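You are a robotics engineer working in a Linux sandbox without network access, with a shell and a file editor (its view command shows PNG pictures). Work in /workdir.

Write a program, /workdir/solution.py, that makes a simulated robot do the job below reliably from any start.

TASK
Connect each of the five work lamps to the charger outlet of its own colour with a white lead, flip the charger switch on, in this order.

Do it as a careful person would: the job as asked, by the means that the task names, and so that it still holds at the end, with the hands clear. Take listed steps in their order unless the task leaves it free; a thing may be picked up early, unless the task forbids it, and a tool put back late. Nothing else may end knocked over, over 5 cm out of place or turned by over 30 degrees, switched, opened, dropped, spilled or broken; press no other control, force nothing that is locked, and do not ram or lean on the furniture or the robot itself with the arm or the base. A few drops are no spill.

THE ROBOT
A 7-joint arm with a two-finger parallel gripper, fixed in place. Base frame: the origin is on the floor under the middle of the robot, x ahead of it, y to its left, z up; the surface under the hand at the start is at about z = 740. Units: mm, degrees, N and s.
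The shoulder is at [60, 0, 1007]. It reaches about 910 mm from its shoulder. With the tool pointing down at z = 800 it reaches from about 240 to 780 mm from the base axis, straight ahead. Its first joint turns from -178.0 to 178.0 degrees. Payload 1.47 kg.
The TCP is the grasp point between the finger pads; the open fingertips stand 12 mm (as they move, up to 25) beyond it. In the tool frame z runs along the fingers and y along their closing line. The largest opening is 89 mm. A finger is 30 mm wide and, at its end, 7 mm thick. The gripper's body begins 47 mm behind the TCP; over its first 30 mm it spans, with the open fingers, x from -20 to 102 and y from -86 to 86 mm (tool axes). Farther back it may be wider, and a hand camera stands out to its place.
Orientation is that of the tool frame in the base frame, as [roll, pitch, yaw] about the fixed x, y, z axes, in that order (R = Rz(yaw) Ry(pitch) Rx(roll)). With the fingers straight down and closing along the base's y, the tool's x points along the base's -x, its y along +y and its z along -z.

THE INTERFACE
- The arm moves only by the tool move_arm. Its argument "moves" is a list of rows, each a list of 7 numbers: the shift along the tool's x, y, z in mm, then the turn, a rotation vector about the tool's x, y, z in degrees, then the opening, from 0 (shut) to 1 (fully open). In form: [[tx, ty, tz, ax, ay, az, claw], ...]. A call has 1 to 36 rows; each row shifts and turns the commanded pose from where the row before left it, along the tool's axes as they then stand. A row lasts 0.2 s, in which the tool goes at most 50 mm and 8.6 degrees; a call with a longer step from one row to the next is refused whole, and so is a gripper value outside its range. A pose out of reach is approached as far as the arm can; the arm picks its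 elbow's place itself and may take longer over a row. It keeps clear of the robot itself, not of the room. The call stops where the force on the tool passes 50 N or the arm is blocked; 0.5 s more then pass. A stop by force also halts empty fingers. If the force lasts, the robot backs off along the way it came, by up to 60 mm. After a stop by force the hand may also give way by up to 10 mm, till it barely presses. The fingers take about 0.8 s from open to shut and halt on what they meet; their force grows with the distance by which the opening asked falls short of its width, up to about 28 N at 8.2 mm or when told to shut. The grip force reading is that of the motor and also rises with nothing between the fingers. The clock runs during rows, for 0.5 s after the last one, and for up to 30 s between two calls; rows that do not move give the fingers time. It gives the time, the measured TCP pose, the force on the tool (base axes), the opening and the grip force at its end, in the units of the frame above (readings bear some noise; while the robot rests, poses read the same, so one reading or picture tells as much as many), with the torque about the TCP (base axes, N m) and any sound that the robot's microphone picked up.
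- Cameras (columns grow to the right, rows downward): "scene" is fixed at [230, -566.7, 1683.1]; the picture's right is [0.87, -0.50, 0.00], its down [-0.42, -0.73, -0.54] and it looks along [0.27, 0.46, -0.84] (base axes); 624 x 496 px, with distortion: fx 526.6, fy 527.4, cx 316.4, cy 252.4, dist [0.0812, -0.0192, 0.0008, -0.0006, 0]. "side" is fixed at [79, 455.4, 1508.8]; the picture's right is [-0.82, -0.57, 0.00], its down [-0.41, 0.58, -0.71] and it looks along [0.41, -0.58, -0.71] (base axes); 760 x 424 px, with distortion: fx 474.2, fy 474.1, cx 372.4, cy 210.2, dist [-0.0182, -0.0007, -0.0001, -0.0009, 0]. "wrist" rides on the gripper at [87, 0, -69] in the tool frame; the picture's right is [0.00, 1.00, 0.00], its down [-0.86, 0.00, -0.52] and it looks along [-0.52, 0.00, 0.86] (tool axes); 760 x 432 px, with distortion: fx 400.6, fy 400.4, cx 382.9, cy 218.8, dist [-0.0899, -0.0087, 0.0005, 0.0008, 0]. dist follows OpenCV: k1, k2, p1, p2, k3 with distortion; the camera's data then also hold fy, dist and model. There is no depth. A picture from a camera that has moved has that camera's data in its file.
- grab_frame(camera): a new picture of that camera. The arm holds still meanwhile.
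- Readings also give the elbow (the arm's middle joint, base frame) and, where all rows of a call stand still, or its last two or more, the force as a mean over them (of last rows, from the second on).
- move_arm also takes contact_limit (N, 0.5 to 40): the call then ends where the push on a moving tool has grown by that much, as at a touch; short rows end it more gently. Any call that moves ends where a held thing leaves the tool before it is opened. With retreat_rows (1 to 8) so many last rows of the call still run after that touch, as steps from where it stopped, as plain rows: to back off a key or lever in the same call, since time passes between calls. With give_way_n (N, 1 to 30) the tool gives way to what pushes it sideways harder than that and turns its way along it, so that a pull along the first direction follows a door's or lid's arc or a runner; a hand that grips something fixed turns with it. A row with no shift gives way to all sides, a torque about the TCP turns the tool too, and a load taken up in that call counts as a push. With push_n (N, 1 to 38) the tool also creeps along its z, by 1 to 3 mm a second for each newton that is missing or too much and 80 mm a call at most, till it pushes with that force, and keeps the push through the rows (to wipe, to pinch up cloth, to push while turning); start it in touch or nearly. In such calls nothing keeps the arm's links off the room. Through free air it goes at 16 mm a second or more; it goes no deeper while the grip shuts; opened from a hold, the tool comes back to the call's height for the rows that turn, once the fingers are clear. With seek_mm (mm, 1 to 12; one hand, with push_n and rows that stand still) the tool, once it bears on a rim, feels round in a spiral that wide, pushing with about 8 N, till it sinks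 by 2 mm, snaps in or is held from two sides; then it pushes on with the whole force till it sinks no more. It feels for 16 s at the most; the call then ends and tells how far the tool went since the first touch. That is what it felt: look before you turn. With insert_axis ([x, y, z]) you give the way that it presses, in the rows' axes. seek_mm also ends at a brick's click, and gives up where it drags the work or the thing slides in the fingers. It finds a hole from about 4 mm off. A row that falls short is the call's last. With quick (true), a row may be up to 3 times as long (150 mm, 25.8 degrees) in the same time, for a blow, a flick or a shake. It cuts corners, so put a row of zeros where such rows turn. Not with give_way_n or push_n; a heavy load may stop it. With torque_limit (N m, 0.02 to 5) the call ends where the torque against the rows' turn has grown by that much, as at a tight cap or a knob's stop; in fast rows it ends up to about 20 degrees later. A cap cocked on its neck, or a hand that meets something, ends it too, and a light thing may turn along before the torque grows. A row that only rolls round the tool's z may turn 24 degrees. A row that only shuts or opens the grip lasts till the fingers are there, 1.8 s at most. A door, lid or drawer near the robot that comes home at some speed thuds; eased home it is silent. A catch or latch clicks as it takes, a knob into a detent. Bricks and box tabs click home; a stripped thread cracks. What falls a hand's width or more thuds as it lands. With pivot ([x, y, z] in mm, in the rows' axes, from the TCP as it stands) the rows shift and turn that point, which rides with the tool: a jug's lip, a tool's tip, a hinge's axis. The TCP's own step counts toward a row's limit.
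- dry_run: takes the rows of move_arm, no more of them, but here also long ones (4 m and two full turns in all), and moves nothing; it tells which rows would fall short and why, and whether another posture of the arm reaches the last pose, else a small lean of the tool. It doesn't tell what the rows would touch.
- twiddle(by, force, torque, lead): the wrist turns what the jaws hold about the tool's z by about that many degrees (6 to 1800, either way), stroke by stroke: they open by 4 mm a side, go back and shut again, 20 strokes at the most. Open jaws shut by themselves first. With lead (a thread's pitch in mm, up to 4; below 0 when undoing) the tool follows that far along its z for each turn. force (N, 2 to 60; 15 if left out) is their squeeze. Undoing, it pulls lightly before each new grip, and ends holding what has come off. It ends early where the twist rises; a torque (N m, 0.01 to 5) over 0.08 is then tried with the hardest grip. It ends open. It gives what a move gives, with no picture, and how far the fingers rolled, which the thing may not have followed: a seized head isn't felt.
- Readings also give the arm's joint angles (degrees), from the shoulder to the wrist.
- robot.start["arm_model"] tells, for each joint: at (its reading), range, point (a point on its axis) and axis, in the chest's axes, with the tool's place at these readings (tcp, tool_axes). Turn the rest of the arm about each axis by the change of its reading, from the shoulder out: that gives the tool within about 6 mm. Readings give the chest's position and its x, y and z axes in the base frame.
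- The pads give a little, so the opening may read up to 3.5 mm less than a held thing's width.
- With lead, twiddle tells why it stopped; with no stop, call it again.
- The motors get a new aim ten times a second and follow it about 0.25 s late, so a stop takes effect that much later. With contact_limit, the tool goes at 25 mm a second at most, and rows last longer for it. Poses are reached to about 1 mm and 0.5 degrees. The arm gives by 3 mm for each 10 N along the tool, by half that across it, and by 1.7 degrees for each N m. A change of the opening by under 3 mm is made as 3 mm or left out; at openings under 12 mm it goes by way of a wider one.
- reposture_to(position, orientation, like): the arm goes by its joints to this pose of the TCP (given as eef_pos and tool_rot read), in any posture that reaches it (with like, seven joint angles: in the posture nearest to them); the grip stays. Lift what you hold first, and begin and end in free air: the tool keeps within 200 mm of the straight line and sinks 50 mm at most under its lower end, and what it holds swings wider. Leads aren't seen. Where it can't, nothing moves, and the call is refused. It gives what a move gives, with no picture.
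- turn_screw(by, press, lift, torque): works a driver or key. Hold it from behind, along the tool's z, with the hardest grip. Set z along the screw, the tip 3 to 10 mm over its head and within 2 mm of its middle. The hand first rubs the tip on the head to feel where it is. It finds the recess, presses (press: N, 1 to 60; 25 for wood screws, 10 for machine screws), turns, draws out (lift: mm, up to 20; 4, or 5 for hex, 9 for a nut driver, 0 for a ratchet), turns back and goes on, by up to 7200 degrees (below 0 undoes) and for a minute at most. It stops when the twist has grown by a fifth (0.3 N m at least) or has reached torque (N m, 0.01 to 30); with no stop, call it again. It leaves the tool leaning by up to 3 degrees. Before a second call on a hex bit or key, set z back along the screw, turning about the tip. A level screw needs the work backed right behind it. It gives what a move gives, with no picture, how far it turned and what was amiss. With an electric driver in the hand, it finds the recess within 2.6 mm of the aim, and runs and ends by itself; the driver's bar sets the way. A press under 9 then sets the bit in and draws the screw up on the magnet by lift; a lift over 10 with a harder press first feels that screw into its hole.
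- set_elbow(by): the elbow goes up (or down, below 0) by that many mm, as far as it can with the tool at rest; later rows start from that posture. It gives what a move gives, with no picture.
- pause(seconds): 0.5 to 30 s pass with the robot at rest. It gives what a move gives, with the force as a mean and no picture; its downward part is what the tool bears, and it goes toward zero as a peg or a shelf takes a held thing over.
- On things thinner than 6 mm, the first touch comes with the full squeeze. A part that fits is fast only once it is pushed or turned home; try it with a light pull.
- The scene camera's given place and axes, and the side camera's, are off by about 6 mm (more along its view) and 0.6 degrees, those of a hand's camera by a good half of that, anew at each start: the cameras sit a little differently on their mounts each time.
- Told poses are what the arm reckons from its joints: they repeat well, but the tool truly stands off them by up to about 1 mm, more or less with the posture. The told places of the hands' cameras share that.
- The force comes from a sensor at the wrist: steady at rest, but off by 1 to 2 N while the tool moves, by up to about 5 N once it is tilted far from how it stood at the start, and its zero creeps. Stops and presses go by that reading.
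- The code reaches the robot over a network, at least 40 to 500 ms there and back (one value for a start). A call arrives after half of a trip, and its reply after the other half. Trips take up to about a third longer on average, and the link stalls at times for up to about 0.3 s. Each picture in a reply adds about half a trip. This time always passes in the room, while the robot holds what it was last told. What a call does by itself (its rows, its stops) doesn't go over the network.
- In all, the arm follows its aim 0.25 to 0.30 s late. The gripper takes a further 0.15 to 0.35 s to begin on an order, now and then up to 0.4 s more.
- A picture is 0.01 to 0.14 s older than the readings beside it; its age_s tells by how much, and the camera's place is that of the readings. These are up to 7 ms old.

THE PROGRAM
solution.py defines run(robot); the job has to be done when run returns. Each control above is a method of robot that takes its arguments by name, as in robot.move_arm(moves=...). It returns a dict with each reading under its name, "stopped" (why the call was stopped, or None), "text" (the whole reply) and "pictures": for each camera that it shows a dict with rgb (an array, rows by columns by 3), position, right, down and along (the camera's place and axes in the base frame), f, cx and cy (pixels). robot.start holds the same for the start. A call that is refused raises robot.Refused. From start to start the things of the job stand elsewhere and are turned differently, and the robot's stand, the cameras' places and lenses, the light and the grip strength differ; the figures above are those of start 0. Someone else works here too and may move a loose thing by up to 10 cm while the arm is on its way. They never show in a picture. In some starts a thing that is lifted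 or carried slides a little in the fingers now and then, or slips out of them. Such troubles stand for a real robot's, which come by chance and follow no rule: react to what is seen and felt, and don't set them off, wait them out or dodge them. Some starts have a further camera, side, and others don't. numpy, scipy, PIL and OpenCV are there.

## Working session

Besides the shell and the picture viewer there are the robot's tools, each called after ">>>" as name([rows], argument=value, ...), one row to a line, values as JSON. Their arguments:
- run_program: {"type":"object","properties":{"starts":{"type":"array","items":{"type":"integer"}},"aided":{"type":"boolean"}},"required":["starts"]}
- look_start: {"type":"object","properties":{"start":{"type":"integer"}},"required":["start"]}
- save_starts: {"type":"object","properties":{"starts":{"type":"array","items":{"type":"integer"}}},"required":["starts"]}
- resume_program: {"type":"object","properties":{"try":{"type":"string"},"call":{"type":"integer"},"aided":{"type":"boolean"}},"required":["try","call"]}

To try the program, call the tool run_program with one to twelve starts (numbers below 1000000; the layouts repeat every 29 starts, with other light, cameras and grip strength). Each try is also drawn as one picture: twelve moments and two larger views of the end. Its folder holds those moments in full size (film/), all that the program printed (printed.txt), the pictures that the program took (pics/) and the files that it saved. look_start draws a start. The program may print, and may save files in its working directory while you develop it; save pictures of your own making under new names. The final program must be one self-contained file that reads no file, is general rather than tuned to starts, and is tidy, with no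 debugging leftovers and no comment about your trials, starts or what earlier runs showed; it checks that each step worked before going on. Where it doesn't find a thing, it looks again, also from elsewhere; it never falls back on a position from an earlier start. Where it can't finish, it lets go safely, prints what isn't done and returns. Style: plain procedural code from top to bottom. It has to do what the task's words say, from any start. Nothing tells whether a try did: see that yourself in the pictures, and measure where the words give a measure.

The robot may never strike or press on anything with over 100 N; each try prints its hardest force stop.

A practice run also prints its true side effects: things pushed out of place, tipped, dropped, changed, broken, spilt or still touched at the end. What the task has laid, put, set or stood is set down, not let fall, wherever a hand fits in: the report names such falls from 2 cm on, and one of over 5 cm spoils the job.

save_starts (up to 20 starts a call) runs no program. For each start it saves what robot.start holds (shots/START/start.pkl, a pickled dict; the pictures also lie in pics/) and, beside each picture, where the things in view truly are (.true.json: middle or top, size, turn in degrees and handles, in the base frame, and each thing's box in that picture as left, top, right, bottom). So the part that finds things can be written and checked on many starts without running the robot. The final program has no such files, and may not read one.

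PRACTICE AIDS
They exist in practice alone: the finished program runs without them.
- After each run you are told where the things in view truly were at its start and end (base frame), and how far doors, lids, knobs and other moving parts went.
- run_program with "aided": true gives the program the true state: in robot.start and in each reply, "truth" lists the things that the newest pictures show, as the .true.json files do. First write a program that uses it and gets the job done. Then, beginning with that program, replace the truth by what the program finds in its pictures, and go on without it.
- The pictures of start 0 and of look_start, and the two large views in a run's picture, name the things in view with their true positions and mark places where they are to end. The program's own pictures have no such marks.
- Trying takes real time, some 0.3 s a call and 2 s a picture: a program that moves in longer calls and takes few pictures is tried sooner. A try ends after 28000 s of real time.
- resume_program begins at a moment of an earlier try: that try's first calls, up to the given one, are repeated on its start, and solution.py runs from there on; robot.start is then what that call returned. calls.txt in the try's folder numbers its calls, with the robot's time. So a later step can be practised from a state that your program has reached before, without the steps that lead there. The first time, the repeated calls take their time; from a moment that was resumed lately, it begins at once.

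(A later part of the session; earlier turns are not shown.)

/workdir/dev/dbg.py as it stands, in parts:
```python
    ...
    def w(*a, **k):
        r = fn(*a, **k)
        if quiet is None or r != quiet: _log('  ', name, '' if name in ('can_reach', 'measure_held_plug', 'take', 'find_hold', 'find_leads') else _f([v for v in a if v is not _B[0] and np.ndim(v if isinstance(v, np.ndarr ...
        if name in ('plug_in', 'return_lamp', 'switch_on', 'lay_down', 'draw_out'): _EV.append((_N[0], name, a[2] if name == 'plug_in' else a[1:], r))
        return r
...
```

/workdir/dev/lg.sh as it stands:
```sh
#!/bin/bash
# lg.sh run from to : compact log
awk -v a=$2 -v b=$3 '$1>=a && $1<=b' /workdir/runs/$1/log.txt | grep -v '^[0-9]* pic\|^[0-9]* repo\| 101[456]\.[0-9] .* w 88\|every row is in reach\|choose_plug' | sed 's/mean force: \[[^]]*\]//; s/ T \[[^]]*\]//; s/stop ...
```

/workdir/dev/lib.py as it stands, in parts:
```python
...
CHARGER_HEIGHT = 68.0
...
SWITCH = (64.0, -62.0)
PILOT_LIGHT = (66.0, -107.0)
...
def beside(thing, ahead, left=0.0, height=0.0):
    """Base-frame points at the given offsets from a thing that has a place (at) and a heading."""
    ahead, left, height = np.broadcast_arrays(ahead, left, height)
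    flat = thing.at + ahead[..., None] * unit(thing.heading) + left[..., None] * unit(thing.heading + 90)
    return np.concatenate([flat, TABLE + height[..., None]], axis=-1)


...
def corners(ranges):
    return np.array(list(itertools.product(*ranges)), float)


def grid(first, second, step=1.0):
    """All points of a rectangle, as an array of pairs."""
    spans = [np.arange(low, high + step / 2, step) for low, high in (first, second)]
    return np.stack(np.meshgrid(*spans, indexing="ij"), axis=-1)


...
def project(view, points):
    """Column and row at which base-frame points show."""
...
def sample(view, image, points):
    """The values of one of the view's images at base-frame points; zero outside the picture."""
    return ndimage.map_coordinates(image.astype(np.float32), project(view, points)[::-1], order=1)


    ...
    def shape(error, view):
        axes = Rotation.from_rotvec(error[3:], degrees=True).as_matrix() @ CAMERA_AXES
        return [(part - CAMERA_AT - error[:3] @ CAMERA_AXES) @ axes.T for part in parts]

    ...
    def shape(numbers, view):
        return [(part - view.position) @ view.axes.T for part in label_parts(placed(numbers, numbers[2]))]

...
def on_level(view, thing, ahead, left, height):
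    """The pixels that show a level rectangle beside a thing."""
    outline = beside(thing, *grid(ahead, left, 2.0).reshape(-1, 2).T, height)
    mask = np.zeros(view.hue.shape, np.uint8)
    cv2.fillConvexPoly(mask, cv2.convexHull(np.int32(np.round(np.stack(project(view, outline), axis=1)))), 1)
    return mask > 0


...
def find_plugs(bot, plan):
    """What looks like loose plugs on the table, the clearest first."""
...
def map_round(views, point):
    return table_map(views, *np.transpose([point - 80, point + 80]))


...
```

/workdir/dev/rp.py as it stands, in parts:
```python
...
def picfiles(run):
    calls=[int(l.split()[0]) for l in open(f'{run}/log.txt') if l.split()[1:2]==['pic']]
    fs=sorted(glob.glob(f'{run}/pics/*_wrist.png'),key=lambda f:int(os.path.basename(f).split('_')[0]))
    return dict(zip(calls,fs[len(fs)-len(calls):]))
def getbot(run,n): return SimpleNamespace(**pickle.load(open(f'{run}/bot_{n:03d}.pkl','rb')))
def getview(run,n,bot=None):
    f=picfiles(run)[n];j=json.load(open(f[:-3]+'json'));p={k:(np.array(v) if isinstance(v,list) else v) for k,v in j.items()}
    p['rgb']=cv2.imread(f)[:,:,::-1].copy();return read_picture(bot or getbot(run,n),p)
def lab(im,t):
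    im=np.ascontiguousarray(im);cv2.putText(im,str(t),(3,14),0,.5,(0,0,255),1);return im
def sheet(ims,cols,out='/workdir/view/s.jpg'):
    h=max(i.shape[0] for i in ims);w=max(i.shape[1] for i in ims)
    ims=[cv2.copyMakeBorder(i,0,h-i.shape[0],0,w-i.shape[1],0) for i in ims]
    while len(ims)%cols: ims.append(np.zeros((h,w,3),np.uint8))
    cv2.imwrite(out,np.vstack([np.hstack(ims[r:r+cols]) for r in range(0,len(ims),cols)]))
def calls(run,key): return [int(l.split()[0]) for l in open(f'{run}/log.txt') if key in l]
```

View /workdir/view/s.jpg

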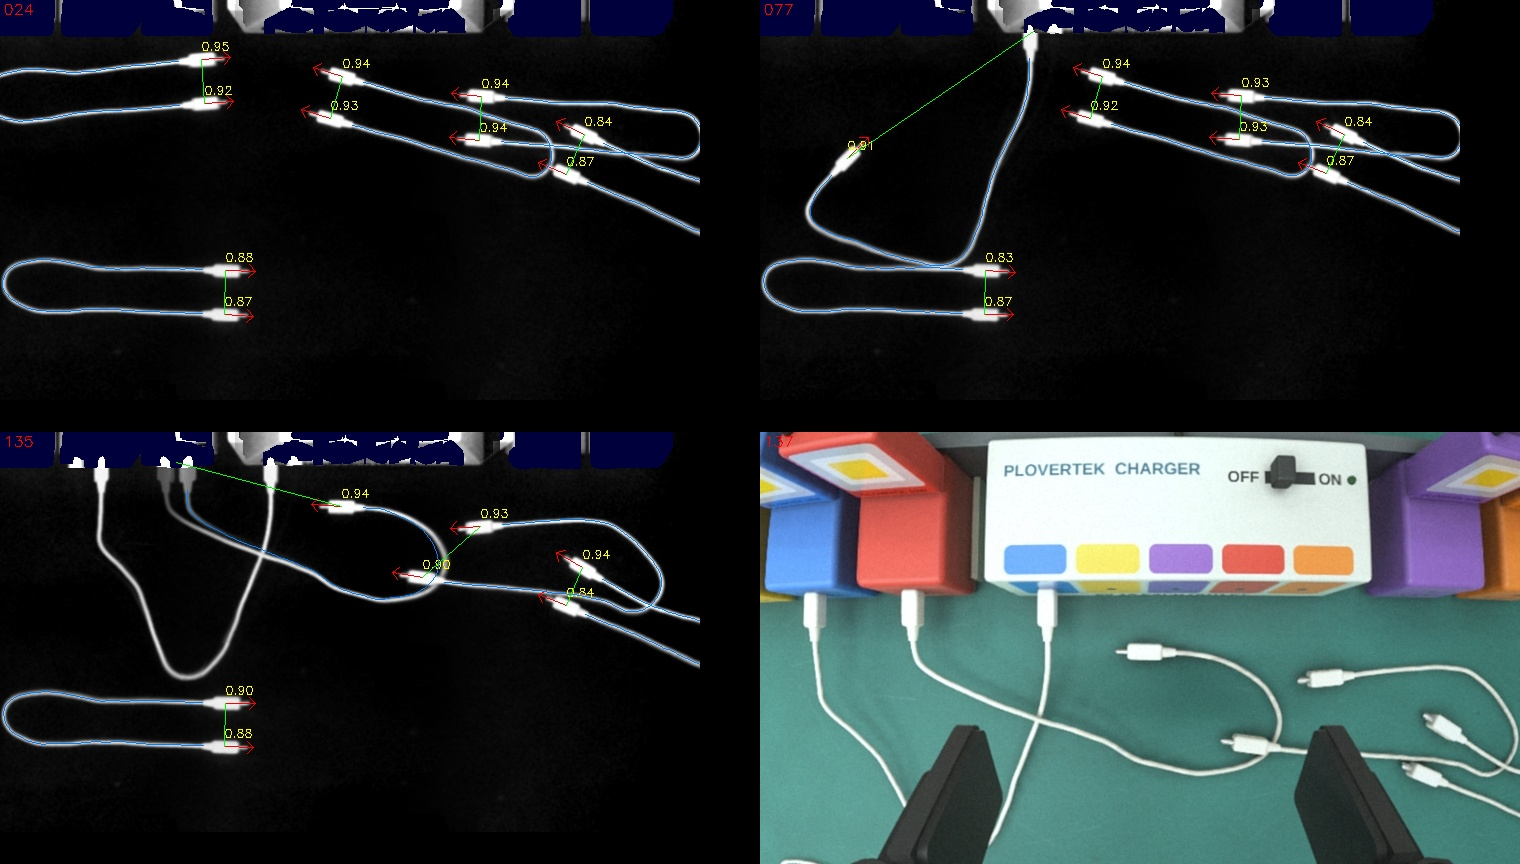

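```bash
cd /workdir && bash dev/lg.sh 022_start141 160 330 150 | sed 's/ j3.* e [0-9]*//' | grep -v 'move [0-9]* t[0-9]* .*F \[-\?0\.[0-9], -\?0\.[0-9], -\?0\.[0-9]\]\|lay_better\|find_lamp' | head -64; cat > dev/t.py <<'E'
from rp import *
run='/workdir/runs/022_start141'
pf=picfiles(run)
ms=sorted(glob.glob(run+'/map_*.png'))
print([m[-7:-4] for m in ms])
sheet([lab(cv2.imread(m)[:330,50:650],m[-7:-4]) for m in [ms[i] for i in (0,2,4,5,6,7,8,9,12)]],3)
E
cd dev && python t.py
```

```text
167 find_leads -> [L([<640.2 -57.4 h-76.5 s0.88> <594.2 -65.9 h-70.5 s0.85>] None c2 t186) L([<563.2 -283.4 h126.0 s0.96> <599.2 -255.4 h123.0 s0.96>]
169 find_again [. <640.2 -57.4 h-76.5 s0.88>] -> <641.2 -57.9 h-76.5 s0.83>
169 plug_is_free False
169 find_again [. <640.2 -57.4 h-76.5 s0.88>] -> <641.2 -57.9 h-76.5 s0.83>
171 find_hold -> [<619.6 1.8 h-54.5> 63.0]
175 move 3 {'contact_limit': 4} t328 [620.2 2.3 765.6 -54.7 -0.1 -0.1] F [0.0, -0.4, 0.2] w 14.3 
176 take -> 2.8
177 move 15 {'contact_limit': 4} t338 [523. 98.2 809.1 -52.3 -0.2 0. ] F [0.6, -0.9, -0.4] w 2.8 stopped in row 14: limit
179 move 2 {'contact_limit': 4} t341 [549.2 73.5 770.1 -52.9 -0.1 0.2] F [0.7, -0.7, 2.3] w 2.8 
180 move 2 t343 [548.1 73.8 769.3 -52.9 -0.1 0.1] F [-1.1, -0.1, 0.6] w 21.6 
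181 move 7 {'contact_limit': 6} t351 [549.4 71.1 955.9 -52.9 -0.1 0.2] F [0.2, -0.1, -0.4] w 21.6 
181 draw_out [<640.2 -57.4 h-76.5 s0.88> .] -> None
181 plug_in [<640.2 -57.4 h-76.5 s0.88> [yellow lamp]] -> False
194 find_leads -> [L([<599.4 -255.0 h123.0 s0.96> <563.4 -282.5 h126.0 s0.96>] None c3 t-184) L([<593.4 -66.0 h-76.5 s0.96> <591.4 15.5 h-54.0 s0.81>]
196 find_again [. <591.4 15.5 h-54.0 s0.81>] -> <590.4 13.5 h-46.5 s0.89>
196 plug_is_free True
199 find_again [. <590.4 13.5 h-46.5 s0.89>] -> <593.9 10.5 h-48.0 s0.68>
202 move 3 {'contact_limit': 4} t383 [590.3 14.4 766.7 132.2 -0.1 0. ] F [0.3, -0.3, -0.3] w 22.4 
203 take -> 15.7
204 move 15 {'contact_limit': 7} t398 [611.9 229. 795. 180.1 -0. 0.2] F [-0.1, -0.7, 0.0] w 14.8 
205 move 2 {'contact_limit': 7} t400 [629.9 229.4 794.9 180.1 -0. 0.3] F [-0.3, -0.2, 0.1] w 14.8 
206 find_hole [. <674.9 229.7 h0.0>] -> <673.1 229.7 h0.0 s0.88>
206 measure_held_plug -> [[-21.4 0. 24.8] 31.2]
207 move 6 t402 [640.3 229.4 786.6 180. -30.2 0. ] F [-0.6, -1.1, -0.3] w 14.8 
208 move 8 {'contact_limit': 22} t404 [650. 229.8 786.4 180.1 -29.6 0.3] F [-4.2, -1.3, 0.7] w 12.0 stopped in row 7: limit
208 sunk_in [[-21.4 0. 24.8]] -> True
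208 sunk_in [[-21.4 0. 24.8]] -> True
209 move 15 {'contact_limit': 32} t406 [650.4 229.6 786.4 180.1 -29.6 0. ] F [-5.2, -2.2, 0.7] w 12.0 stopped in row 9: limit
210 move 2 t408 [650.3 229.9 786.6 180.1 -29.7 0. ] F [-1.0, 0.1, -0.5] w 22.1 
212 move 2 t411 [649.1 229.6 786.2 180.1 -30.1 0.3] F [-0.4, -1.2, -0.2] w 12.0 
213 move 16 {'contact_limit': 36} t413 [650.7 230. 786.6 180.1 -29.5 0.3] F [-4.6, -1.6, 1.1] w 12.0 stopped in row 10: limit
214 move 2 t415 [650.5 231.5 786.4 180.3 -30.1 0.2] F [-3.3, 0.8, 0.1] w 21.6 
217 move 17 {'contact_limit': 40} t420 [650.8 229.9 786.3 180.1 -29.5 0.3] F [-4.6, -2.2, 0.6] w 12.0 heard: snap | stopped in ro
217 push_home [[-21.4 0. 24.8] 31.2] -> True
217 insert [[yellow lamp] [-28.3 -0. 18.9] 180.0 -0.0] -> True
219 plug_in [<591.4 15.5 h-54.0 s0.81> [yellow lamp]] -> True
232 find_leads -> [L([<592.8 -66.2 h-76.5 s0.68>] ('yellow', 'lamp') c3 t-106) L([<563.3 -282.7 h126.0 s0.96> <599.3 -254.7 h123.0 s0.96>] None c2 t18
234 find_again [. <592.8 -66.2 h-76.5 s0.68>] -> None
234 plug_in [<592.8 -66.2 h-76.5 s0.68> [yellow outlet]] -> False
246 find_leads -> [L([<592.1 -64.7 h103.5 s0.70>] ('yellow', 'lamp') c45 t-32) L([<599.6 -255.2 h123.0 s0.96> <563.6 -283.2 h126.0 s0.96>] None c3 t-1
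248 find_again [. <592.1 -64.7 h103.5 s0.70>] -> <593.1 -66.7 h99.0 s0.66>
248 plug_is_free False
248 find_again [. <592.1 -64.7 h103.5 s0.70>] -> <593.1 -66.7 h99.0 s0.66>
252 move 3 {'contact_limit': 4} t477 [594.8 -76.7 766.4 99. -0. -0.2] F [0.3, 0.0, -0.3] w 22.1 
253 take -> 12.0
254 move 21 {'contact_limit': 7} t485 [555.6 0.4 812.8 66.2 -0.3 0. ] F [1.7, -3.7, -0.4] w 12.0 stopped in row 8: limit
255 move 3 {'contact_limit': 4} t488 [556.6 1. 767.7 66.8 -0.2 -0.3] F [1.7, -3.1, 0.5] w 12.0 
257 move 7 {'contact_limit': 6} t498 [556.5 4.1 955.5 66.8 -0. 0. ] F [0.1, -0.4, -0.2] w 22.1 
257 lay_down [<592.1 -64.7 h103.5 s0.70> 0.0] -> None
257 plug_in [<592.1 -64.7 h103.5 s0.70> [yellow outlet]] -> False
270 find_leads -> [L([<583.1 -16.8 h-76.5 s0.65>] ('yellow', 'lamp') c70 t-164) L([<492.1 -284.8 h75.0 s0.96> <449.6 -272.8 h75.0 s0.96>] None c2 t-18
272 find_again [. <583.1 -16.8 h-76.5 s0.65>] -> <583.6 -19.8 h-78.0 s0.76>
272 plug_is_free False
272 find_again [. <583.1 -16.8 h-76.5 s0.65>] -> <583.6 -19.8 h-78.0 s0.76>
276 find_hold -> [None None]
276 draw_out [<583.1 -16.8 h-76.5 s0.65> .] -> None
276 plug_in [<583.1 -16.8 h-76.5 s0.65> [yellow outlet]] -> False
288 find_leads -> [L([<583.5 -18.7 h-76.5 s0.66>] ('yellow', 'lamp') c70 t-180) L([<563.0 -283.2 h126.0 s0.96> <599.5 -255.7 h123.0 s0.96>] None c3 t1
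290 find_again [. <583.5 -18.7 h-76.5 s0.66>] -> <583.5 -19.7 h-78.0 s0.76>
290 plug_is_free False
293 find_again [. <583.5 -19.7 h-78.0 s0.76>] -> <584.5 -25.7 h-78.0 s0.85>
296 move 3 {'contact_limit': 4} t553 [584.9 -19.8 778.4 101.9 -0. -0.4] F [0.3, -0.6, 2.5] w 21.6 stopped in row 3: limit
298 move 2 {'contact_limit': 4} t555 [584.9 -20. 778.5 101.8 -0.1 -0.2] F [0.6, -0.6, 1.6] w 21.6 stopped in row 2: limit
298 take -> 0.0
['024', '054', '080', '109', '138', '167', '194', '232', '246', '270', '288', '317', '335', '373', '400', '436', '463']
```

View /workdir/view/s.jpg

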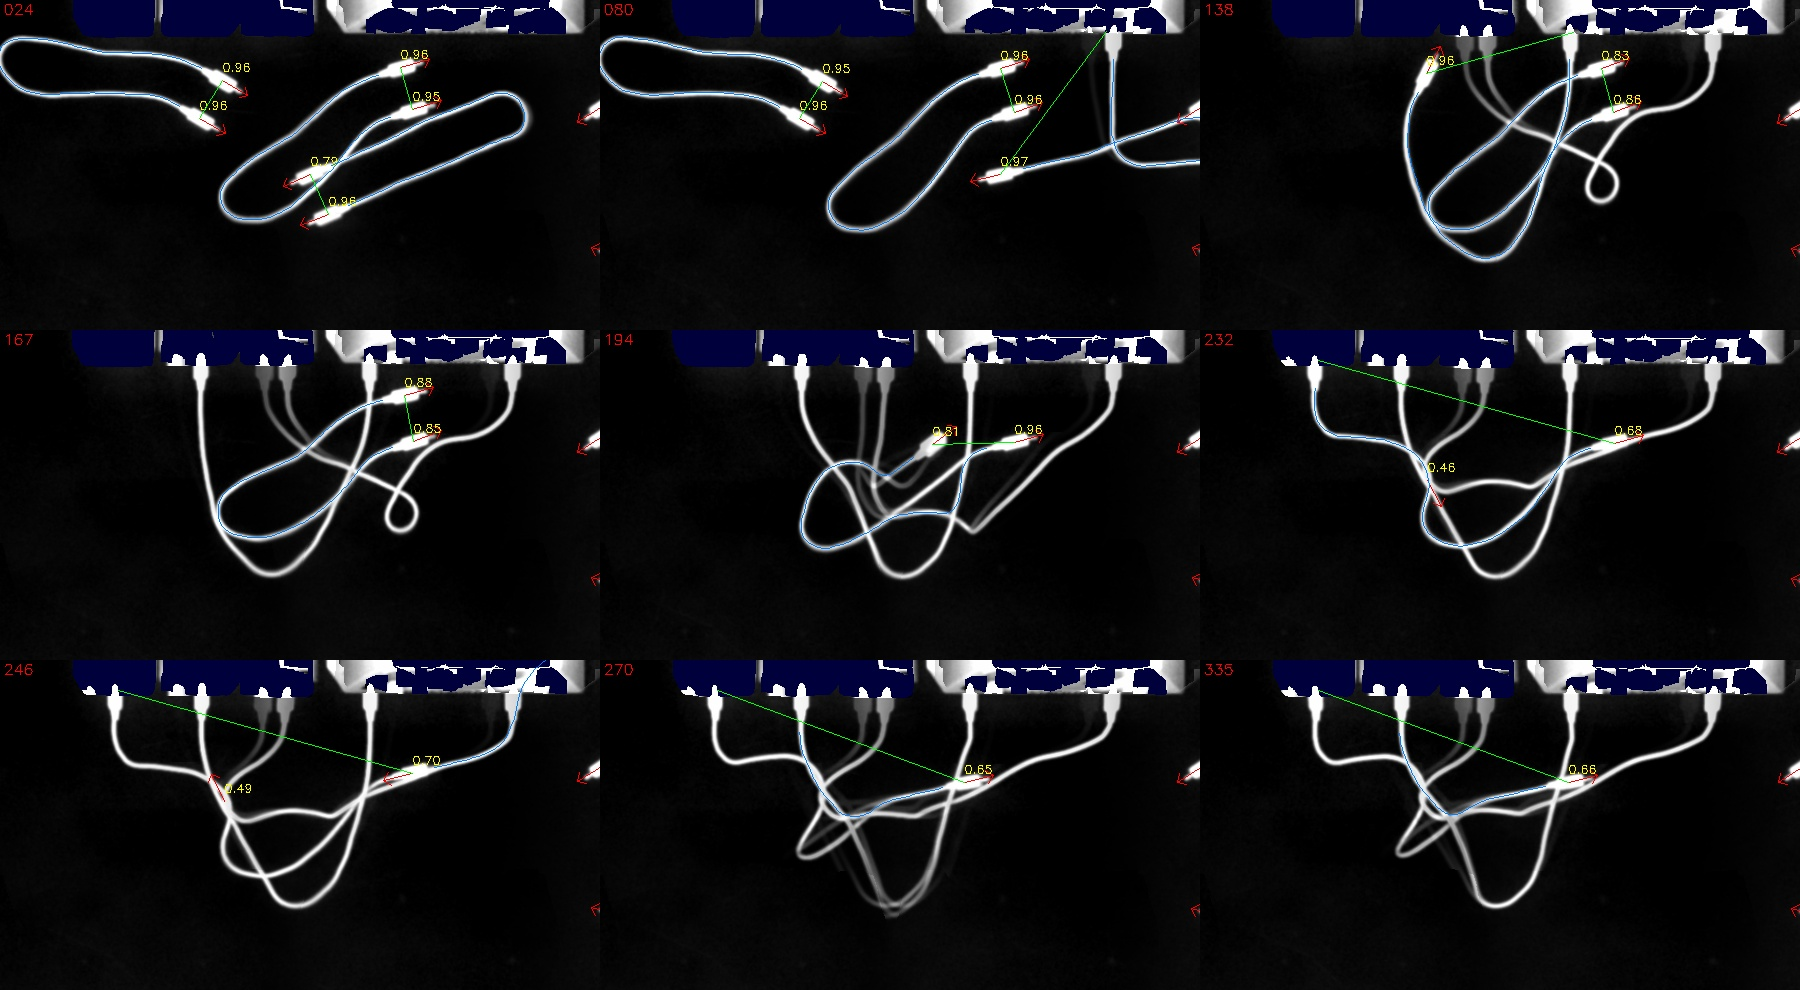

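```bash
cd /workdir && bash dev/lg.sh 022_start140 20 215 150 | sed 's/ j3.* e [0-9]*//' | grep -v 'move [0-9]* t[0-9]* .*F \[-\?0\.[0-9], -\?0\.[0-9], -\?0\.[0-9]\]\|lay_better' | awk '$1<45 || $1>112' | head -64; cat > dev/t.py <<'E'
from rp import *
run='/workdir/runs/022_start140'
pf=picfiles(run)
ms=sorted(glob.glob(run+'/map_*.png'))
print([m[-7:-4] for m in ms][:8],[k for k in pf if 138<k<200])
sheet([lab(cv2.imread(m)[:330,30:790],m[-7:-4]) for m in [ms[i] for i in (0,3,4,5)]]+[lab(cv2.imread(pf[k])[:330],k) for k in [k for k in pf if 171<k<215][0:3:2]],2)
E
cd dev && python t.py
```

```text
24 find_leads -> [L([<460.6 -260.2 h102.0 s0.95> <417.1 -268.7 h102.0 s0.95>] None c2 t-178) L([<464.1 -58.7 h108.0 s0.96> <506.1 -44.7 h108.0 s0.97>]
26 find_again [. <592.6 -259.7 h90.0 s0.95>] -> <592.1 -260.2 h91.5 s0.96>
26 plug_is_free True
29 find_again [. <592.1 -260.2 h91.5 s0.96>] -> None
29 plug_in [<592.6 -259.7 h90.0 s0.95> [purple lamp]] -> False
43 find_leads -> [L([<460.5 -260.1 h102.0 s0.95> <417.5 -268.6 h100.5 s0.95>] None c2 t-182) L([<464.0 -58.6 h108.0 s0.96> <506.0 -44.6 h108.0 s0.97>]
125 find_leads -> [L([<417.5 -268.8 h100.5 s0.95> <479.5 -245.3 h91.5 s0.58>] None c2 t168) L([<464.5 -58.8 h108.0 s0.96> <506.0 -44.8 h108.0 s0.97>] 
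127 find_again [. <479.5 -245.3 h91.5 s0.58>] -> <479.0 -245.3 h91.5 s0.58>
127 plug_is_free False
127 find_again [. <479.5 -245.3 h91.5 s0.58>] -> <479.0 -245.3 h91.5 s0.58>
129 find_hold -> [<480.9 -298.3 h91.5> 53.0]
133 move 3 {'contact_limit': 4} t316 [ 480.9 -297.7 765.6 -88.5 0.1 -0.1] F [-0.2, 0.1, 0.1] w 15.0 
134 take -> 2.7
135 move 14 {'contact_limit': 4} t327 [ 550.6 -428.2 809.7 -68.5 0.1 0. ] F [0.0, 0.1, -0.1] w 2.7 
136 move 2 {'contact_limit': 4} t329 [ 550.5 -428. 767.9 -68.5 -0. 0. ] F [0.1, 0.1, 0.3] w 2.7 
138 move 7 {'contact_limit': 6} t340 [ 552.4 -430.5 955.2 -68.5 0.1 0. ] F [0.0, 0.1, 0.0] w 22.1 
138 draw_out [<479.5 -245.3 h91.5 s0.58> .] -> None
138 plug_in [<479.5 -245.3 h91.5 s0.58> [orange lamp]] -> False
151 find_leads -> [L([<464.3 -58.7 h108.0 s0.96> <505.8 -44.7 h108.0 s0.97>] None c2 t178) L([<567.8 80.3 h-72.0 s0.96> <608.8 96.8 h-73.5 s0.96>] Non
153 find_again [. <501.8 78.3 h-105.0 s0.96>] -> <501.8 78.8 h-105.0 s0.96>
153 plug_is_free True
156 find_again [. <501.8 78.8 h-105.0 s0.96>] -> <499.8 79.8 h-105.0 s0.95>
159 move 3 {'contact_limit': 4} t382 [501.5 86. 766.7 75. 0. -0.1] F [-0.1, 0.4, -0.2] w 22.1 
160 take -> 11.9
161 move 20 {'contact_limit': 7} t396 [612.3 229.1 796.5 179.8 -0. 0.1] F [0.1, 0.1, -0.2] w 11.9 
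162 move 2 {'contact_limit': 7} t398 [630.1 229.1 796.7 179.8 -0. 0.1] F [0.0, 0.3, -0.2] w 11.9 
163 find_hole [. <676.8 229.8 h-0.0>] -> <672.3 230.2 h-0.0 s0.63>
163 measure_held_plug -> [[-28.5 0. 22.2] 5.8]
165 move 9 {'contact_limit': 22} t402 [649.6 230. 794.4 179.8 -5. 0.3] F [0.2, -0.5, -0.1] w 11.9 stopped in row 7: limit
165 sunk_in [[-28.5 0. 22.2]] -> False
166 move 5 {'push_n': 30} t420 [650.6 230.9 796.5 179.9 -4.6 0.3] F [-5.7, -2.3, -5.4] w 11.9 | the tool went since the first tou
166 sunk_in [[-28.5 0. 22.2]] -> False
167 move 5 t422 [624.8 232.1 801.4 179.8 -5.4 -0.1] F [0.0, -0.2, -5.5] w 11.9 
167 push_home [[-28.5 0. 22.2] 5.8] -> False
167 insert [[yellow lamp] [-29.5 -0. 20.8] 180.0 -0.0] -> False
168 move 20 {'contact_limit': 7} t426 [615.3 210.1 820.2 180.6 -5.8 -0.3] F [-1.5, 2.0, -4.0] w 11.9 stopped in row 4: limit
169 move 3 {'contact_limit': 4} t427 [617.1 210.5 812.4 180.5 -5.8 -0.2] F [-0.3, 2.4, -4.3] w 11.9 stopped in row 1: limit
171 move 6 {'contact_limit': 6} t436 [611.1 208.7 955.1 180. -5.4 -0.1] F [-0.1, 0.2, -0.1] w 22.1 
171 lay_down [<501.8 78.3 h-105.0 s0.96> 180.0] -> None
171 plug_in [<501.8 78.3 h-105.0 s0.96> [yellow lamp]] -> False
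184 lamp_in_place [[. . . . . .] <676.3 -115.3 h-0.0 s0.79> yellow <676.8 229.8 h0.7 s0.55>] -> False
190 find_lamp [[. . .] <676.3 -115.3 h-0.0 s0.79> red] -> <677.2 70.4 h0.4 s0.78>
190 find_lamp [[. . .] <676.3 -115.3 h-0.0 s0.79> orange] -> <677.5 -379.4 h0.2 s0.75>
190 find_lamp [[. . .] <676.3 -115.3 h-0.0 s0.79> yellow] -> <642.8 215.7 h18.0 s0.77>
190 find_lamp [[. . .] <676.3 -115.3 h-0.0 s0.79> blue] -> <675.6 148.6 h1.9 s0.67>
190 find_lamp [[. . .] <676.3 -115.3 h-0.0 s0.79> purple] -> <678.0 -299.2 h0.0 s0.72>
202 find_leads -> [L([<567.7 80.3 h-72.0 s0.96> <625.7 212.3 h13.5 s0.81>] None c4 t-90) L([<464.2 -58.7 h108.0 s0.96> <506.2 -44.7 h108.0 s0.97>] Non
206 find_lamp [[. .] <676.3 -115.3 h-0.0 s0.79> yellow] -> <644.3 215.8 h16.3 s0.69>
209 move 3 {'contact_limit': 8} t512 [705.4 233.9 909.1 16.4 35.2 0.5] F [-1.2, -0.8, 1.5] w 77.2 stopped in row 2: limit
210 move 2 t514 [705.2 233.2 909.8 16.4 35.2 0.3] F [-0.8, -0.7, 1.1] w 77.2 
211 return_lamp [yellow 345.0] -> None
['024', '043', '072', '096', '028', '063', '098', '126'] [141, 143, 145, 147, 149, 151, 153, 156, 163, 174, 176, 178, 180, 182, 184, 186, 188, 190, 192, 194, 196, 198]
```

View /workdir/view/s.jpg

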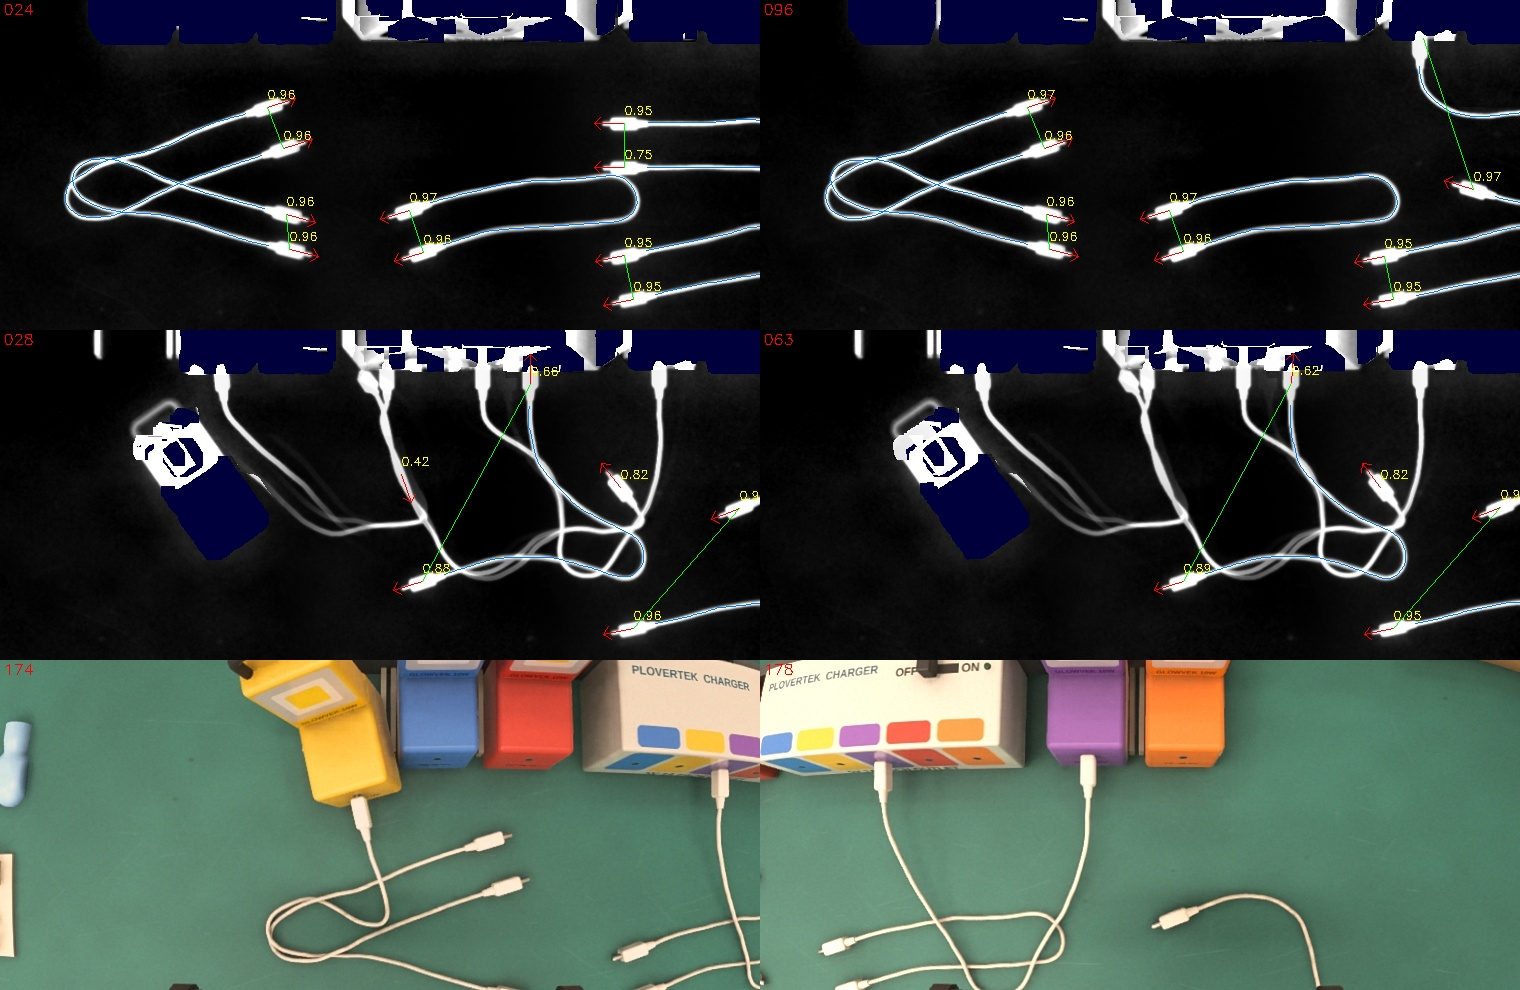

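```bash
cd /workdir && grep measure_held runs/022_*/log.txt | grep -v start140 | wc -l; grep measure_held runs/022_*/log.txt | sed 's/runs.//; s/.log.txt//; s/[][]/ /g' | awk '($4<-30.5 || $4>-27.5 || $6<19 || $6>21.8 || $7>0)' | sed 's/  */ /g'; grep -c 'sunk_in' runs/022_*/log.txt | tr '\n' ' ' | sed 's/runs.022_start//g; s/.log.txt//g'; echo; grep '^43 ' runs/022_start140/log.txt | tail -1 | cut -c150-520; grep 'find_again.*None' runs/022_*/log.txt | grep -v 'start14[01]' | cut -c1-120;  cat > dev/t.py <<'E'
from rp import *
ims=[]
def meas(run,k):
    bot=getbot(run,k);view=getview(run,k,bot)
    lefts = SWITCH[1] + np.arange(-26.0, 12.1, 0.5)
    flanks = np.array([sample(view, view.brightness, beside(bot.charger, SWITCH[0] + side, lefts, 86)) for side in (-7, 7)]).min(axis=0)
    knob = lefts[flanks <= (flanks.min() + flanks.max()) / 2].mean()
    pilot = sample(view, view.brightness, beside(bot.charger, *(PILOT_LIGHT + grid((-5, 5), (-3, 5)).reshape(-1, 2)).T, CHARGER_HEIGHT))
    print(run[-8:],k,'knob %.1f'%(knob-SWITCH[1]),'pilot %.2f'%(np.percentile(pilot,5)/np.median(pilot)),bot.charger.at)
    im=view.picture['rgb'][:,:,::-1].copy();c=np.int32(project(view,beside(bot.charger,SWITCH[0],SWITCH[1]-15,68)))
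    im=cv2.resize(im[c[1]-45:c[1]+45,c[0]-60:c[0]+90],None,fx=3,fy=3,interpolation=cv2.INTER_CUBIC)
    for p in beside(bot.charger,*(PILOT_LIGHT+corners(((-5,5),(-3,5)))).T,68):
        q=np.array(project(view,p));cv2.circle(im,tuple(int(v) for v in (q-c+(60,45)+.5)*3),2,(0,0,255),-1)
    return lab(im,run[-3:])
for run in sorted(glob.glob('/workdir/runs/022_*')+glob.glob('/workdir/runs/016_*')):
    ks=calls(run,'switch_is_on')
    if ks:
        im=meas(run,ks[-1])
        if run[-3:] in('137','139','127'): ims.append(im)
sheet(ims,3)
E
cd dev && python t.py
```

```text
98
022_start127:145 measure_held_plug -> -27.6 0. 22.2 8.5 
022_start127:285 measure_held_plug -> -27.3 0. 21.9 11.1 
022_start137:150 measure_held_plug -> -28.8 0. 21.5 5.8 
022_start140:108 measure_held_plug -> -28.1 0. 21.9 4.1 
022_start140:163 measure_held_plug -> -28.5 0. 22.2 5.8 
022_start140:405 measure_held_plug -> -28. 0. 21.4 4.7 
022_start140:916 measure_held_plug -> -28.3 0. 21.7 5.8 
022_start140:1638 measure_held_plug -> -27.5 0. 22.6 8.0 
022_start140:2123 measure_held_plug -> -28. 0. 21.9 6.9 
022_start140:2370 measure_held_plug -> -26.6 0. 20.3 6.9 
022_start141:206 measure_held_plug -> -21.4 0. 24.8 31.2 
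125:0 127:0 133:0 134:0 136:0 137:0 138:2 139:0 140:10 141:2 143:0 144:0 
.97>] None c2 t180) L([<502.0 78.4 h-105.0 s0.96> <466.5 74.9 h-103.5 s0.95>] None c2 t182) L([<592.5 -260.1 h90.0 s0.95> <548.5 -260.1 h90.0 s0.75>] None c2 t-180) L([<609.0 97.4 h-73.5 s0.96> <568.0 80.4 h-72.0 s0.96>] None c2 t184)]
start101 353 knob -13.5 pilot 0.89 [ 673.63 -114.99]
start103 353 knob -14.5 pilot 0.77 [ 675.7  -111.62]
start106 481 knob -14.2 pilot 0.77 [ 674.99 -112.77]
_start87 439 knob -12.8 pilot 0.92 [ 675.42 -115.52]
_start89 372 knob -13.5 pilot 0.90 [ 675.63 -113.48]
_start92 410 knob -13.2 pilot 0.91 [674.08 -63.07]
_start94 459 knob -12.8 pilot 0.90 [673.85 -64.46]
_start95 377 knob -13.2 pilot 0.90 [ 676.03 -164.17]
_start97 352 knob -13.5 pilot 0.89 [ 673.32 -113.74]
start125 327 knob -13.2 pilot 0.92 [ 675.   -114.61]
start127 480 knob -13.5 pilot 0.89 [675.45 -63.71]
start133 353 knob -12.8 pilot 0.91 [ 675.31 -164.63]
start136 324 knob -13.0 pilot 0.91 [ 676.06 -113.38]
start137 374 knob -14.5 pilot 0.70 [725.69 -12.79]
start138 331 knob -14.0 pilot 0.85 [ 674.91 -112.69]
start139 361 knob -13.2 pilot 0.91 [725.22 -64.15]
start143 349 knob -14.0 pilot 0.80 [ 676.79 -113.51]
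start144 354 knob -13.5 pilot 0.90 [ 674.09 -113.94]
```

View /workdir/view/s.jpg

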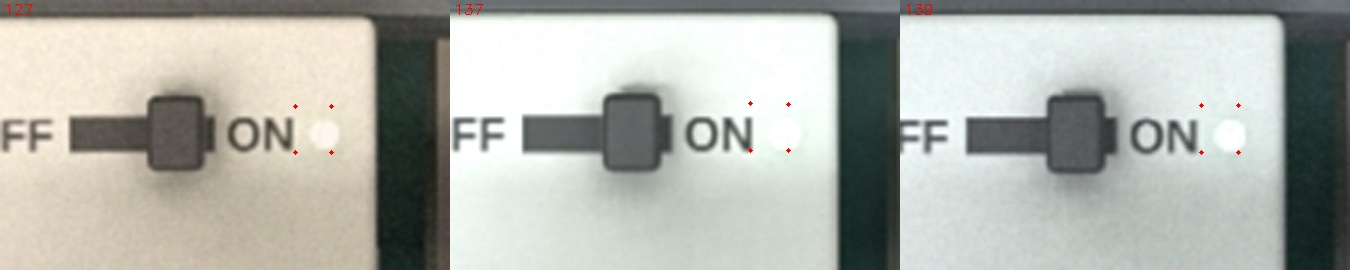

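```bash
cd /workdir && cat > dev/t.py <<'E'
from rp import *
ims=[]
for run,k in (('140',163),('140',108),('140',55),('127',145),('127',285),('127',174),('137',150),('137',179)):
    run='/workdir/runs/022_start'+run
    im=cv2.imread(picfiles(run)[k])[225:420,345:425]
    ims.append(lab(cv2.resize(im,None,fx=2.4,fy=2.4,interpolation=cv2.INTER_CUBIC),run[-3:]+':%d'%k))
sheet(ims,8)
im=cv2.imread(picfiles('/workdir/runs/022_start140')[29]); s=cv2.imread('/workdir/view/s.jpg')
cv2.imwrite('/workdir/view/s.jpg',np.vstack([s,cv2.copyMakeBorder(im[100:350],0,0,0,s.shape[1]-760,0)]))
E
cd dev && python t.py; for a in "127 145" "127 285" "137 150" "140 108"; do set -- $a; bash lg.sh 022_start$1 $(($2-3)) $(($2+2)) | grep 'take\|: 22' | sed 's/ j3.* e [0-9]*//' | cut -c1-130; done
```

```text
142 take -> 11.9
147 move 8 {'contact_limit': 22} t308 [654.6 280.7 793.9 180.1 -7.6 0.3] F [-1.3, -1.3, 1.9] w 11.9 heard: snap | stopped in row 8
282 take -> 11.9
287 move 8 {'contact_limit': 22} t565 [ 654.2 -64.6 792.4 -180. -10.3 0. ] F [0.0, -0.1, -0.8] w 11.9 heard: snap | stopped in row
147 take -> 11.9
152 move 8 {'contact_limit': 22} t324 [704.6 327.9 794.8 180.1 -5.5 -7.8] F [2.5, 0.0, 0.0] w 11.9 heard: snap | stopped in row 7:
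105 take -> 11.9
110 move 9 {'contact_limit': 22} t266 [ 654.6 -114.8 795.5 -180.1 -3.4 0. ] F [-3.3, 0.3, 1.4] w 11.9 heard: snap | stopped in row
```

View /workdir/view/s.jpg

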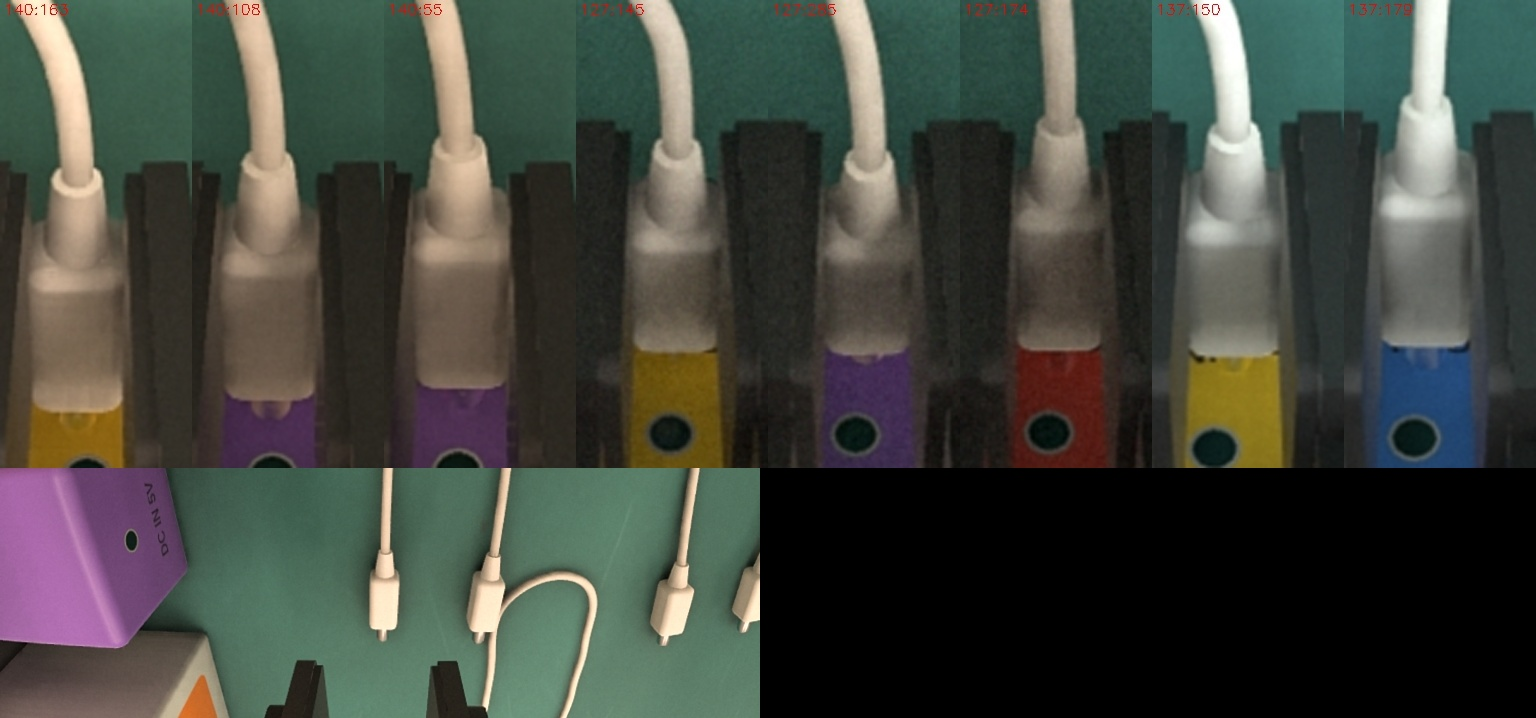

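```bash
cd /workdir && cat > dev/t.py <<'E'
from rp import *
for run in sorted(glob.glob('/workdir/runs/022_*')+glob.glob('/workdir/runs/016_*')):
    pf=picfiles(run);ks=sorted(pf);k=ks[4];bot=getbot(run,k)
    out=[]
    v=getview(run,k,bot);rgb=v.picture['rgb'].astype(float)
    m=np.median(rgb[v.mat],axis=0)
    top=on_level(v,bot.charger,(30,44),(-100,100),68);w=np.median(rgb[top],axis=0)
    front=on_level(v,bot.charger,(-1,1),(-100,100),10)
    ms=[]
    for k in ks[8:20:4]:
        v=getview(run,k,bot);mm=np.median(v.picture['rgb'][v.mat],axis=0);ms.append(mm[[0,2]]/mm[1])
    print(run[-3:],'mat',m,m[[0,2]]/m[1],'white',w,w[[0,2]]/w[1],'mat/white',(m/w)[[0,2]]/(m/w)[1],np.array(ms).ravel())
v=getview('/workdir/runs/022_start140',29);print(v.saturation[235:255:5,384],v.hue[245,384],v.coloured[245,384],v.open[245,384])
E
cd dev && python t.py
```

```text
101 mat [ 69. 119. 108.] [0.58 0.91] white [206. 206. 194.] [1.   0.94] mat/white [0.58 0.96] [0.58 0.9  0.57 0.9  0.6  0.91]
103 mat [ 69. 119. 108.] [0.58 0.91] white [202. 202. 191.] [1.   0.95] mat/white [0.58 0.96] [0.58 0.91 0.59 0.91 0.6  0.91]
104 mat [ 72. 126. 119.] [0.57 0.94] white [216. 216. 212.] [1.   0.98] mat/white [0.57 0.96] [0.59 0.95 0.58 0.95 0.59 0.95]
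106 mat [ 66. 114. 104.] [0.58 0.91] white [197. 193. 182.] [1.02 0.94] mat/white [0.57 0.97] [0.61 0.92 0.6  0.92 0.59 0.91]
t87 mat [ 75. 131. 123.] [0.57 0.94] white [224. 225. 218.] [1.   0.97] mat/white [0.58 0.97] [0.59 0.94 0.58 0.94 0.59 0.94]
t89 mat [ 71. 124. 115.] [0.57 0.93] white [214. 215. 206.] [1.   0.96] mat/white [0.58 0.97] [0.59 0.93 0.58 0.93 0.6  0.94]
t92 mat [ 81. 137. 122.] [0.59 0.89] white [237. 233. 217.] [1.02 0.93] mat/white [0.58 0.96] [0.6 0.9 0.6 0.9 0.6 0.9]
t94 mat [ 77. 134. 121.] [0.57 0.9 ] white [232. 230. 217.] [1.01 0.94] mat/white [0.57 0.96] [0.59 0.91 0.59 0.91 0.59 0.91]
t95 mat [ 79. 139. 130.] [0.57 0.94] white [235. 239. 231.] [0.98 0.97] mat/white [0.58 0.97] [0.58 0.95 0.57 0.94 0.58 0.94]
t96 mat [ 70. 125. 119.] [0.56 0.95] white [211. 215. 211.] [0.98 0.98] mat/white [0.57 0.97] [0.57 0.96 0.58 0.97 0.57 0.95]
t97 mat [ 72. 121. 109.] [0.6 0.9] white [212. 209. 195.] [1.01 0.93] mat/white [0.59 0.97] [0.61 0.9  0.61 0.9  0.61 0.9 ]
t99 mat [ 73. 126. 116.] [0.58 0.92] white [213. 214. 204.] [1.   0.95] mat/white [0.58 0.97] [0.57 0.92 0.6  0.92 0.6  0.92]
125 mat [ 76. 140. 130.] [0.54 0.93] white [228. 240. 229.] [0.95 0.95] mat/white [0.57 0.97] [0.55 0.93 0.55 0.93 0.56 0.93]
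127 mat [ 67. 112.  98.] [0.6  0.88] white [196. 186. 170.] [1.05 0.91] mat/white [0.57 0.96] [0.61 0.87 0.63 0.88 0.64 0.89]
133 mat [ 71. 123. 110.] [0.58 0.89] white [210. 209. 195.] [1.   0.93] mat/white [0.57 0.96] [0.58 0.89 0.56 0.89 0.59 0.9 ]
134 mat [ 70. 127. 119.] [0.55 0.94] white [202. 214. 207.] [0.94 0.97] mat/white [0.58 0.97] [0.55 0.93 0.57 0.94 0.58 0.94]
136 mat [ 80. 131. 118.] [0.61 0.9 ] white [237. 230. 214.] [1.03 0.93] mat/white [0.59 0.97] [0.61 0.9  0.61 0.9  0.61 0.9 ]
137 mat [ 79. 140. 131.] [0.56 0.94] white [242. 251. 243.] [0.96 0.97] mat/white [0.59 0.97] [0.57 0.95 0.56 0.94 0.56 0.94]
138 mat [ 74. 119. 105.] [0.62 0.88] white [217. 205. 187.] [1.06 0.91] mat/white [0.59 0.97] [0.61 0.87 0.63 0.88 0.64 0.88]
139 mat [ 74. 133. 128.] [0.56 0.96] white [222. 230. 227.] [0.97 0.99] mat/white [0.58 0.98] [0.57 0.96 0.54 0.95 0.55 0.96]
140 mat [ 74. 112.  92.] [0.66 0.82] white [216. 191. 164.] [1.13 0.86] mat/white [0.58 0.96] [0.67 0.83 0.66 0.82 0.68 0.82]
141 mat [ 70. 119. 106.] [0.59 0.89] white [213. 208. 192.] [1.02 0.92] mat/white [0.57 0.96] [0.59 0.89 0.6  0.89 0.61 0.89]
143 mat [ 73. 122. 112.] [0.6  0.92] white [219. 211. 200.] [1.04 0.95] mat/white [0.58 0.97] [0.6  0.91 0.61 0.93 0.61 0.92]
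144 mat [ 65. 116. 108.] [0.56 0.93] white [194. 196. 189.] [0.99 0.96] mat/white [0.57 0.97] [0.57 0.93 0.58 0.93 0.58 0.93]
[0.2  0.2  0.2  0.19] 39.129566 False True
```

```bash
cd /workdir && cat > dev/t.py <<'E'
from rp import *
run='/workdir/runs/022_start140'
bot=getbot(run,29);v=getview(run,29,bot)
plan=map_round([v],np.array([592.,-260]))
print([(p.at,p.heading,round(p.score,2)) for p in find_plugs(bot,plan)])
print(bot.camera_error)
a=cv2.resize(np.uint8(plan.white*255),None,fx=2.6,fy=2.6);b=np.uint8(v.open*128+v.white*127)
sheet([cv2.cvtColor(x,8) for x in (a,b)],2)
E
cd dev && python t.py
```

```text
[(array([ 544.5, -253.5]), -76.5, np.float64(0.5))]
[ 1.64 -8.07  7.75  0.03  0.01  0.27]
```

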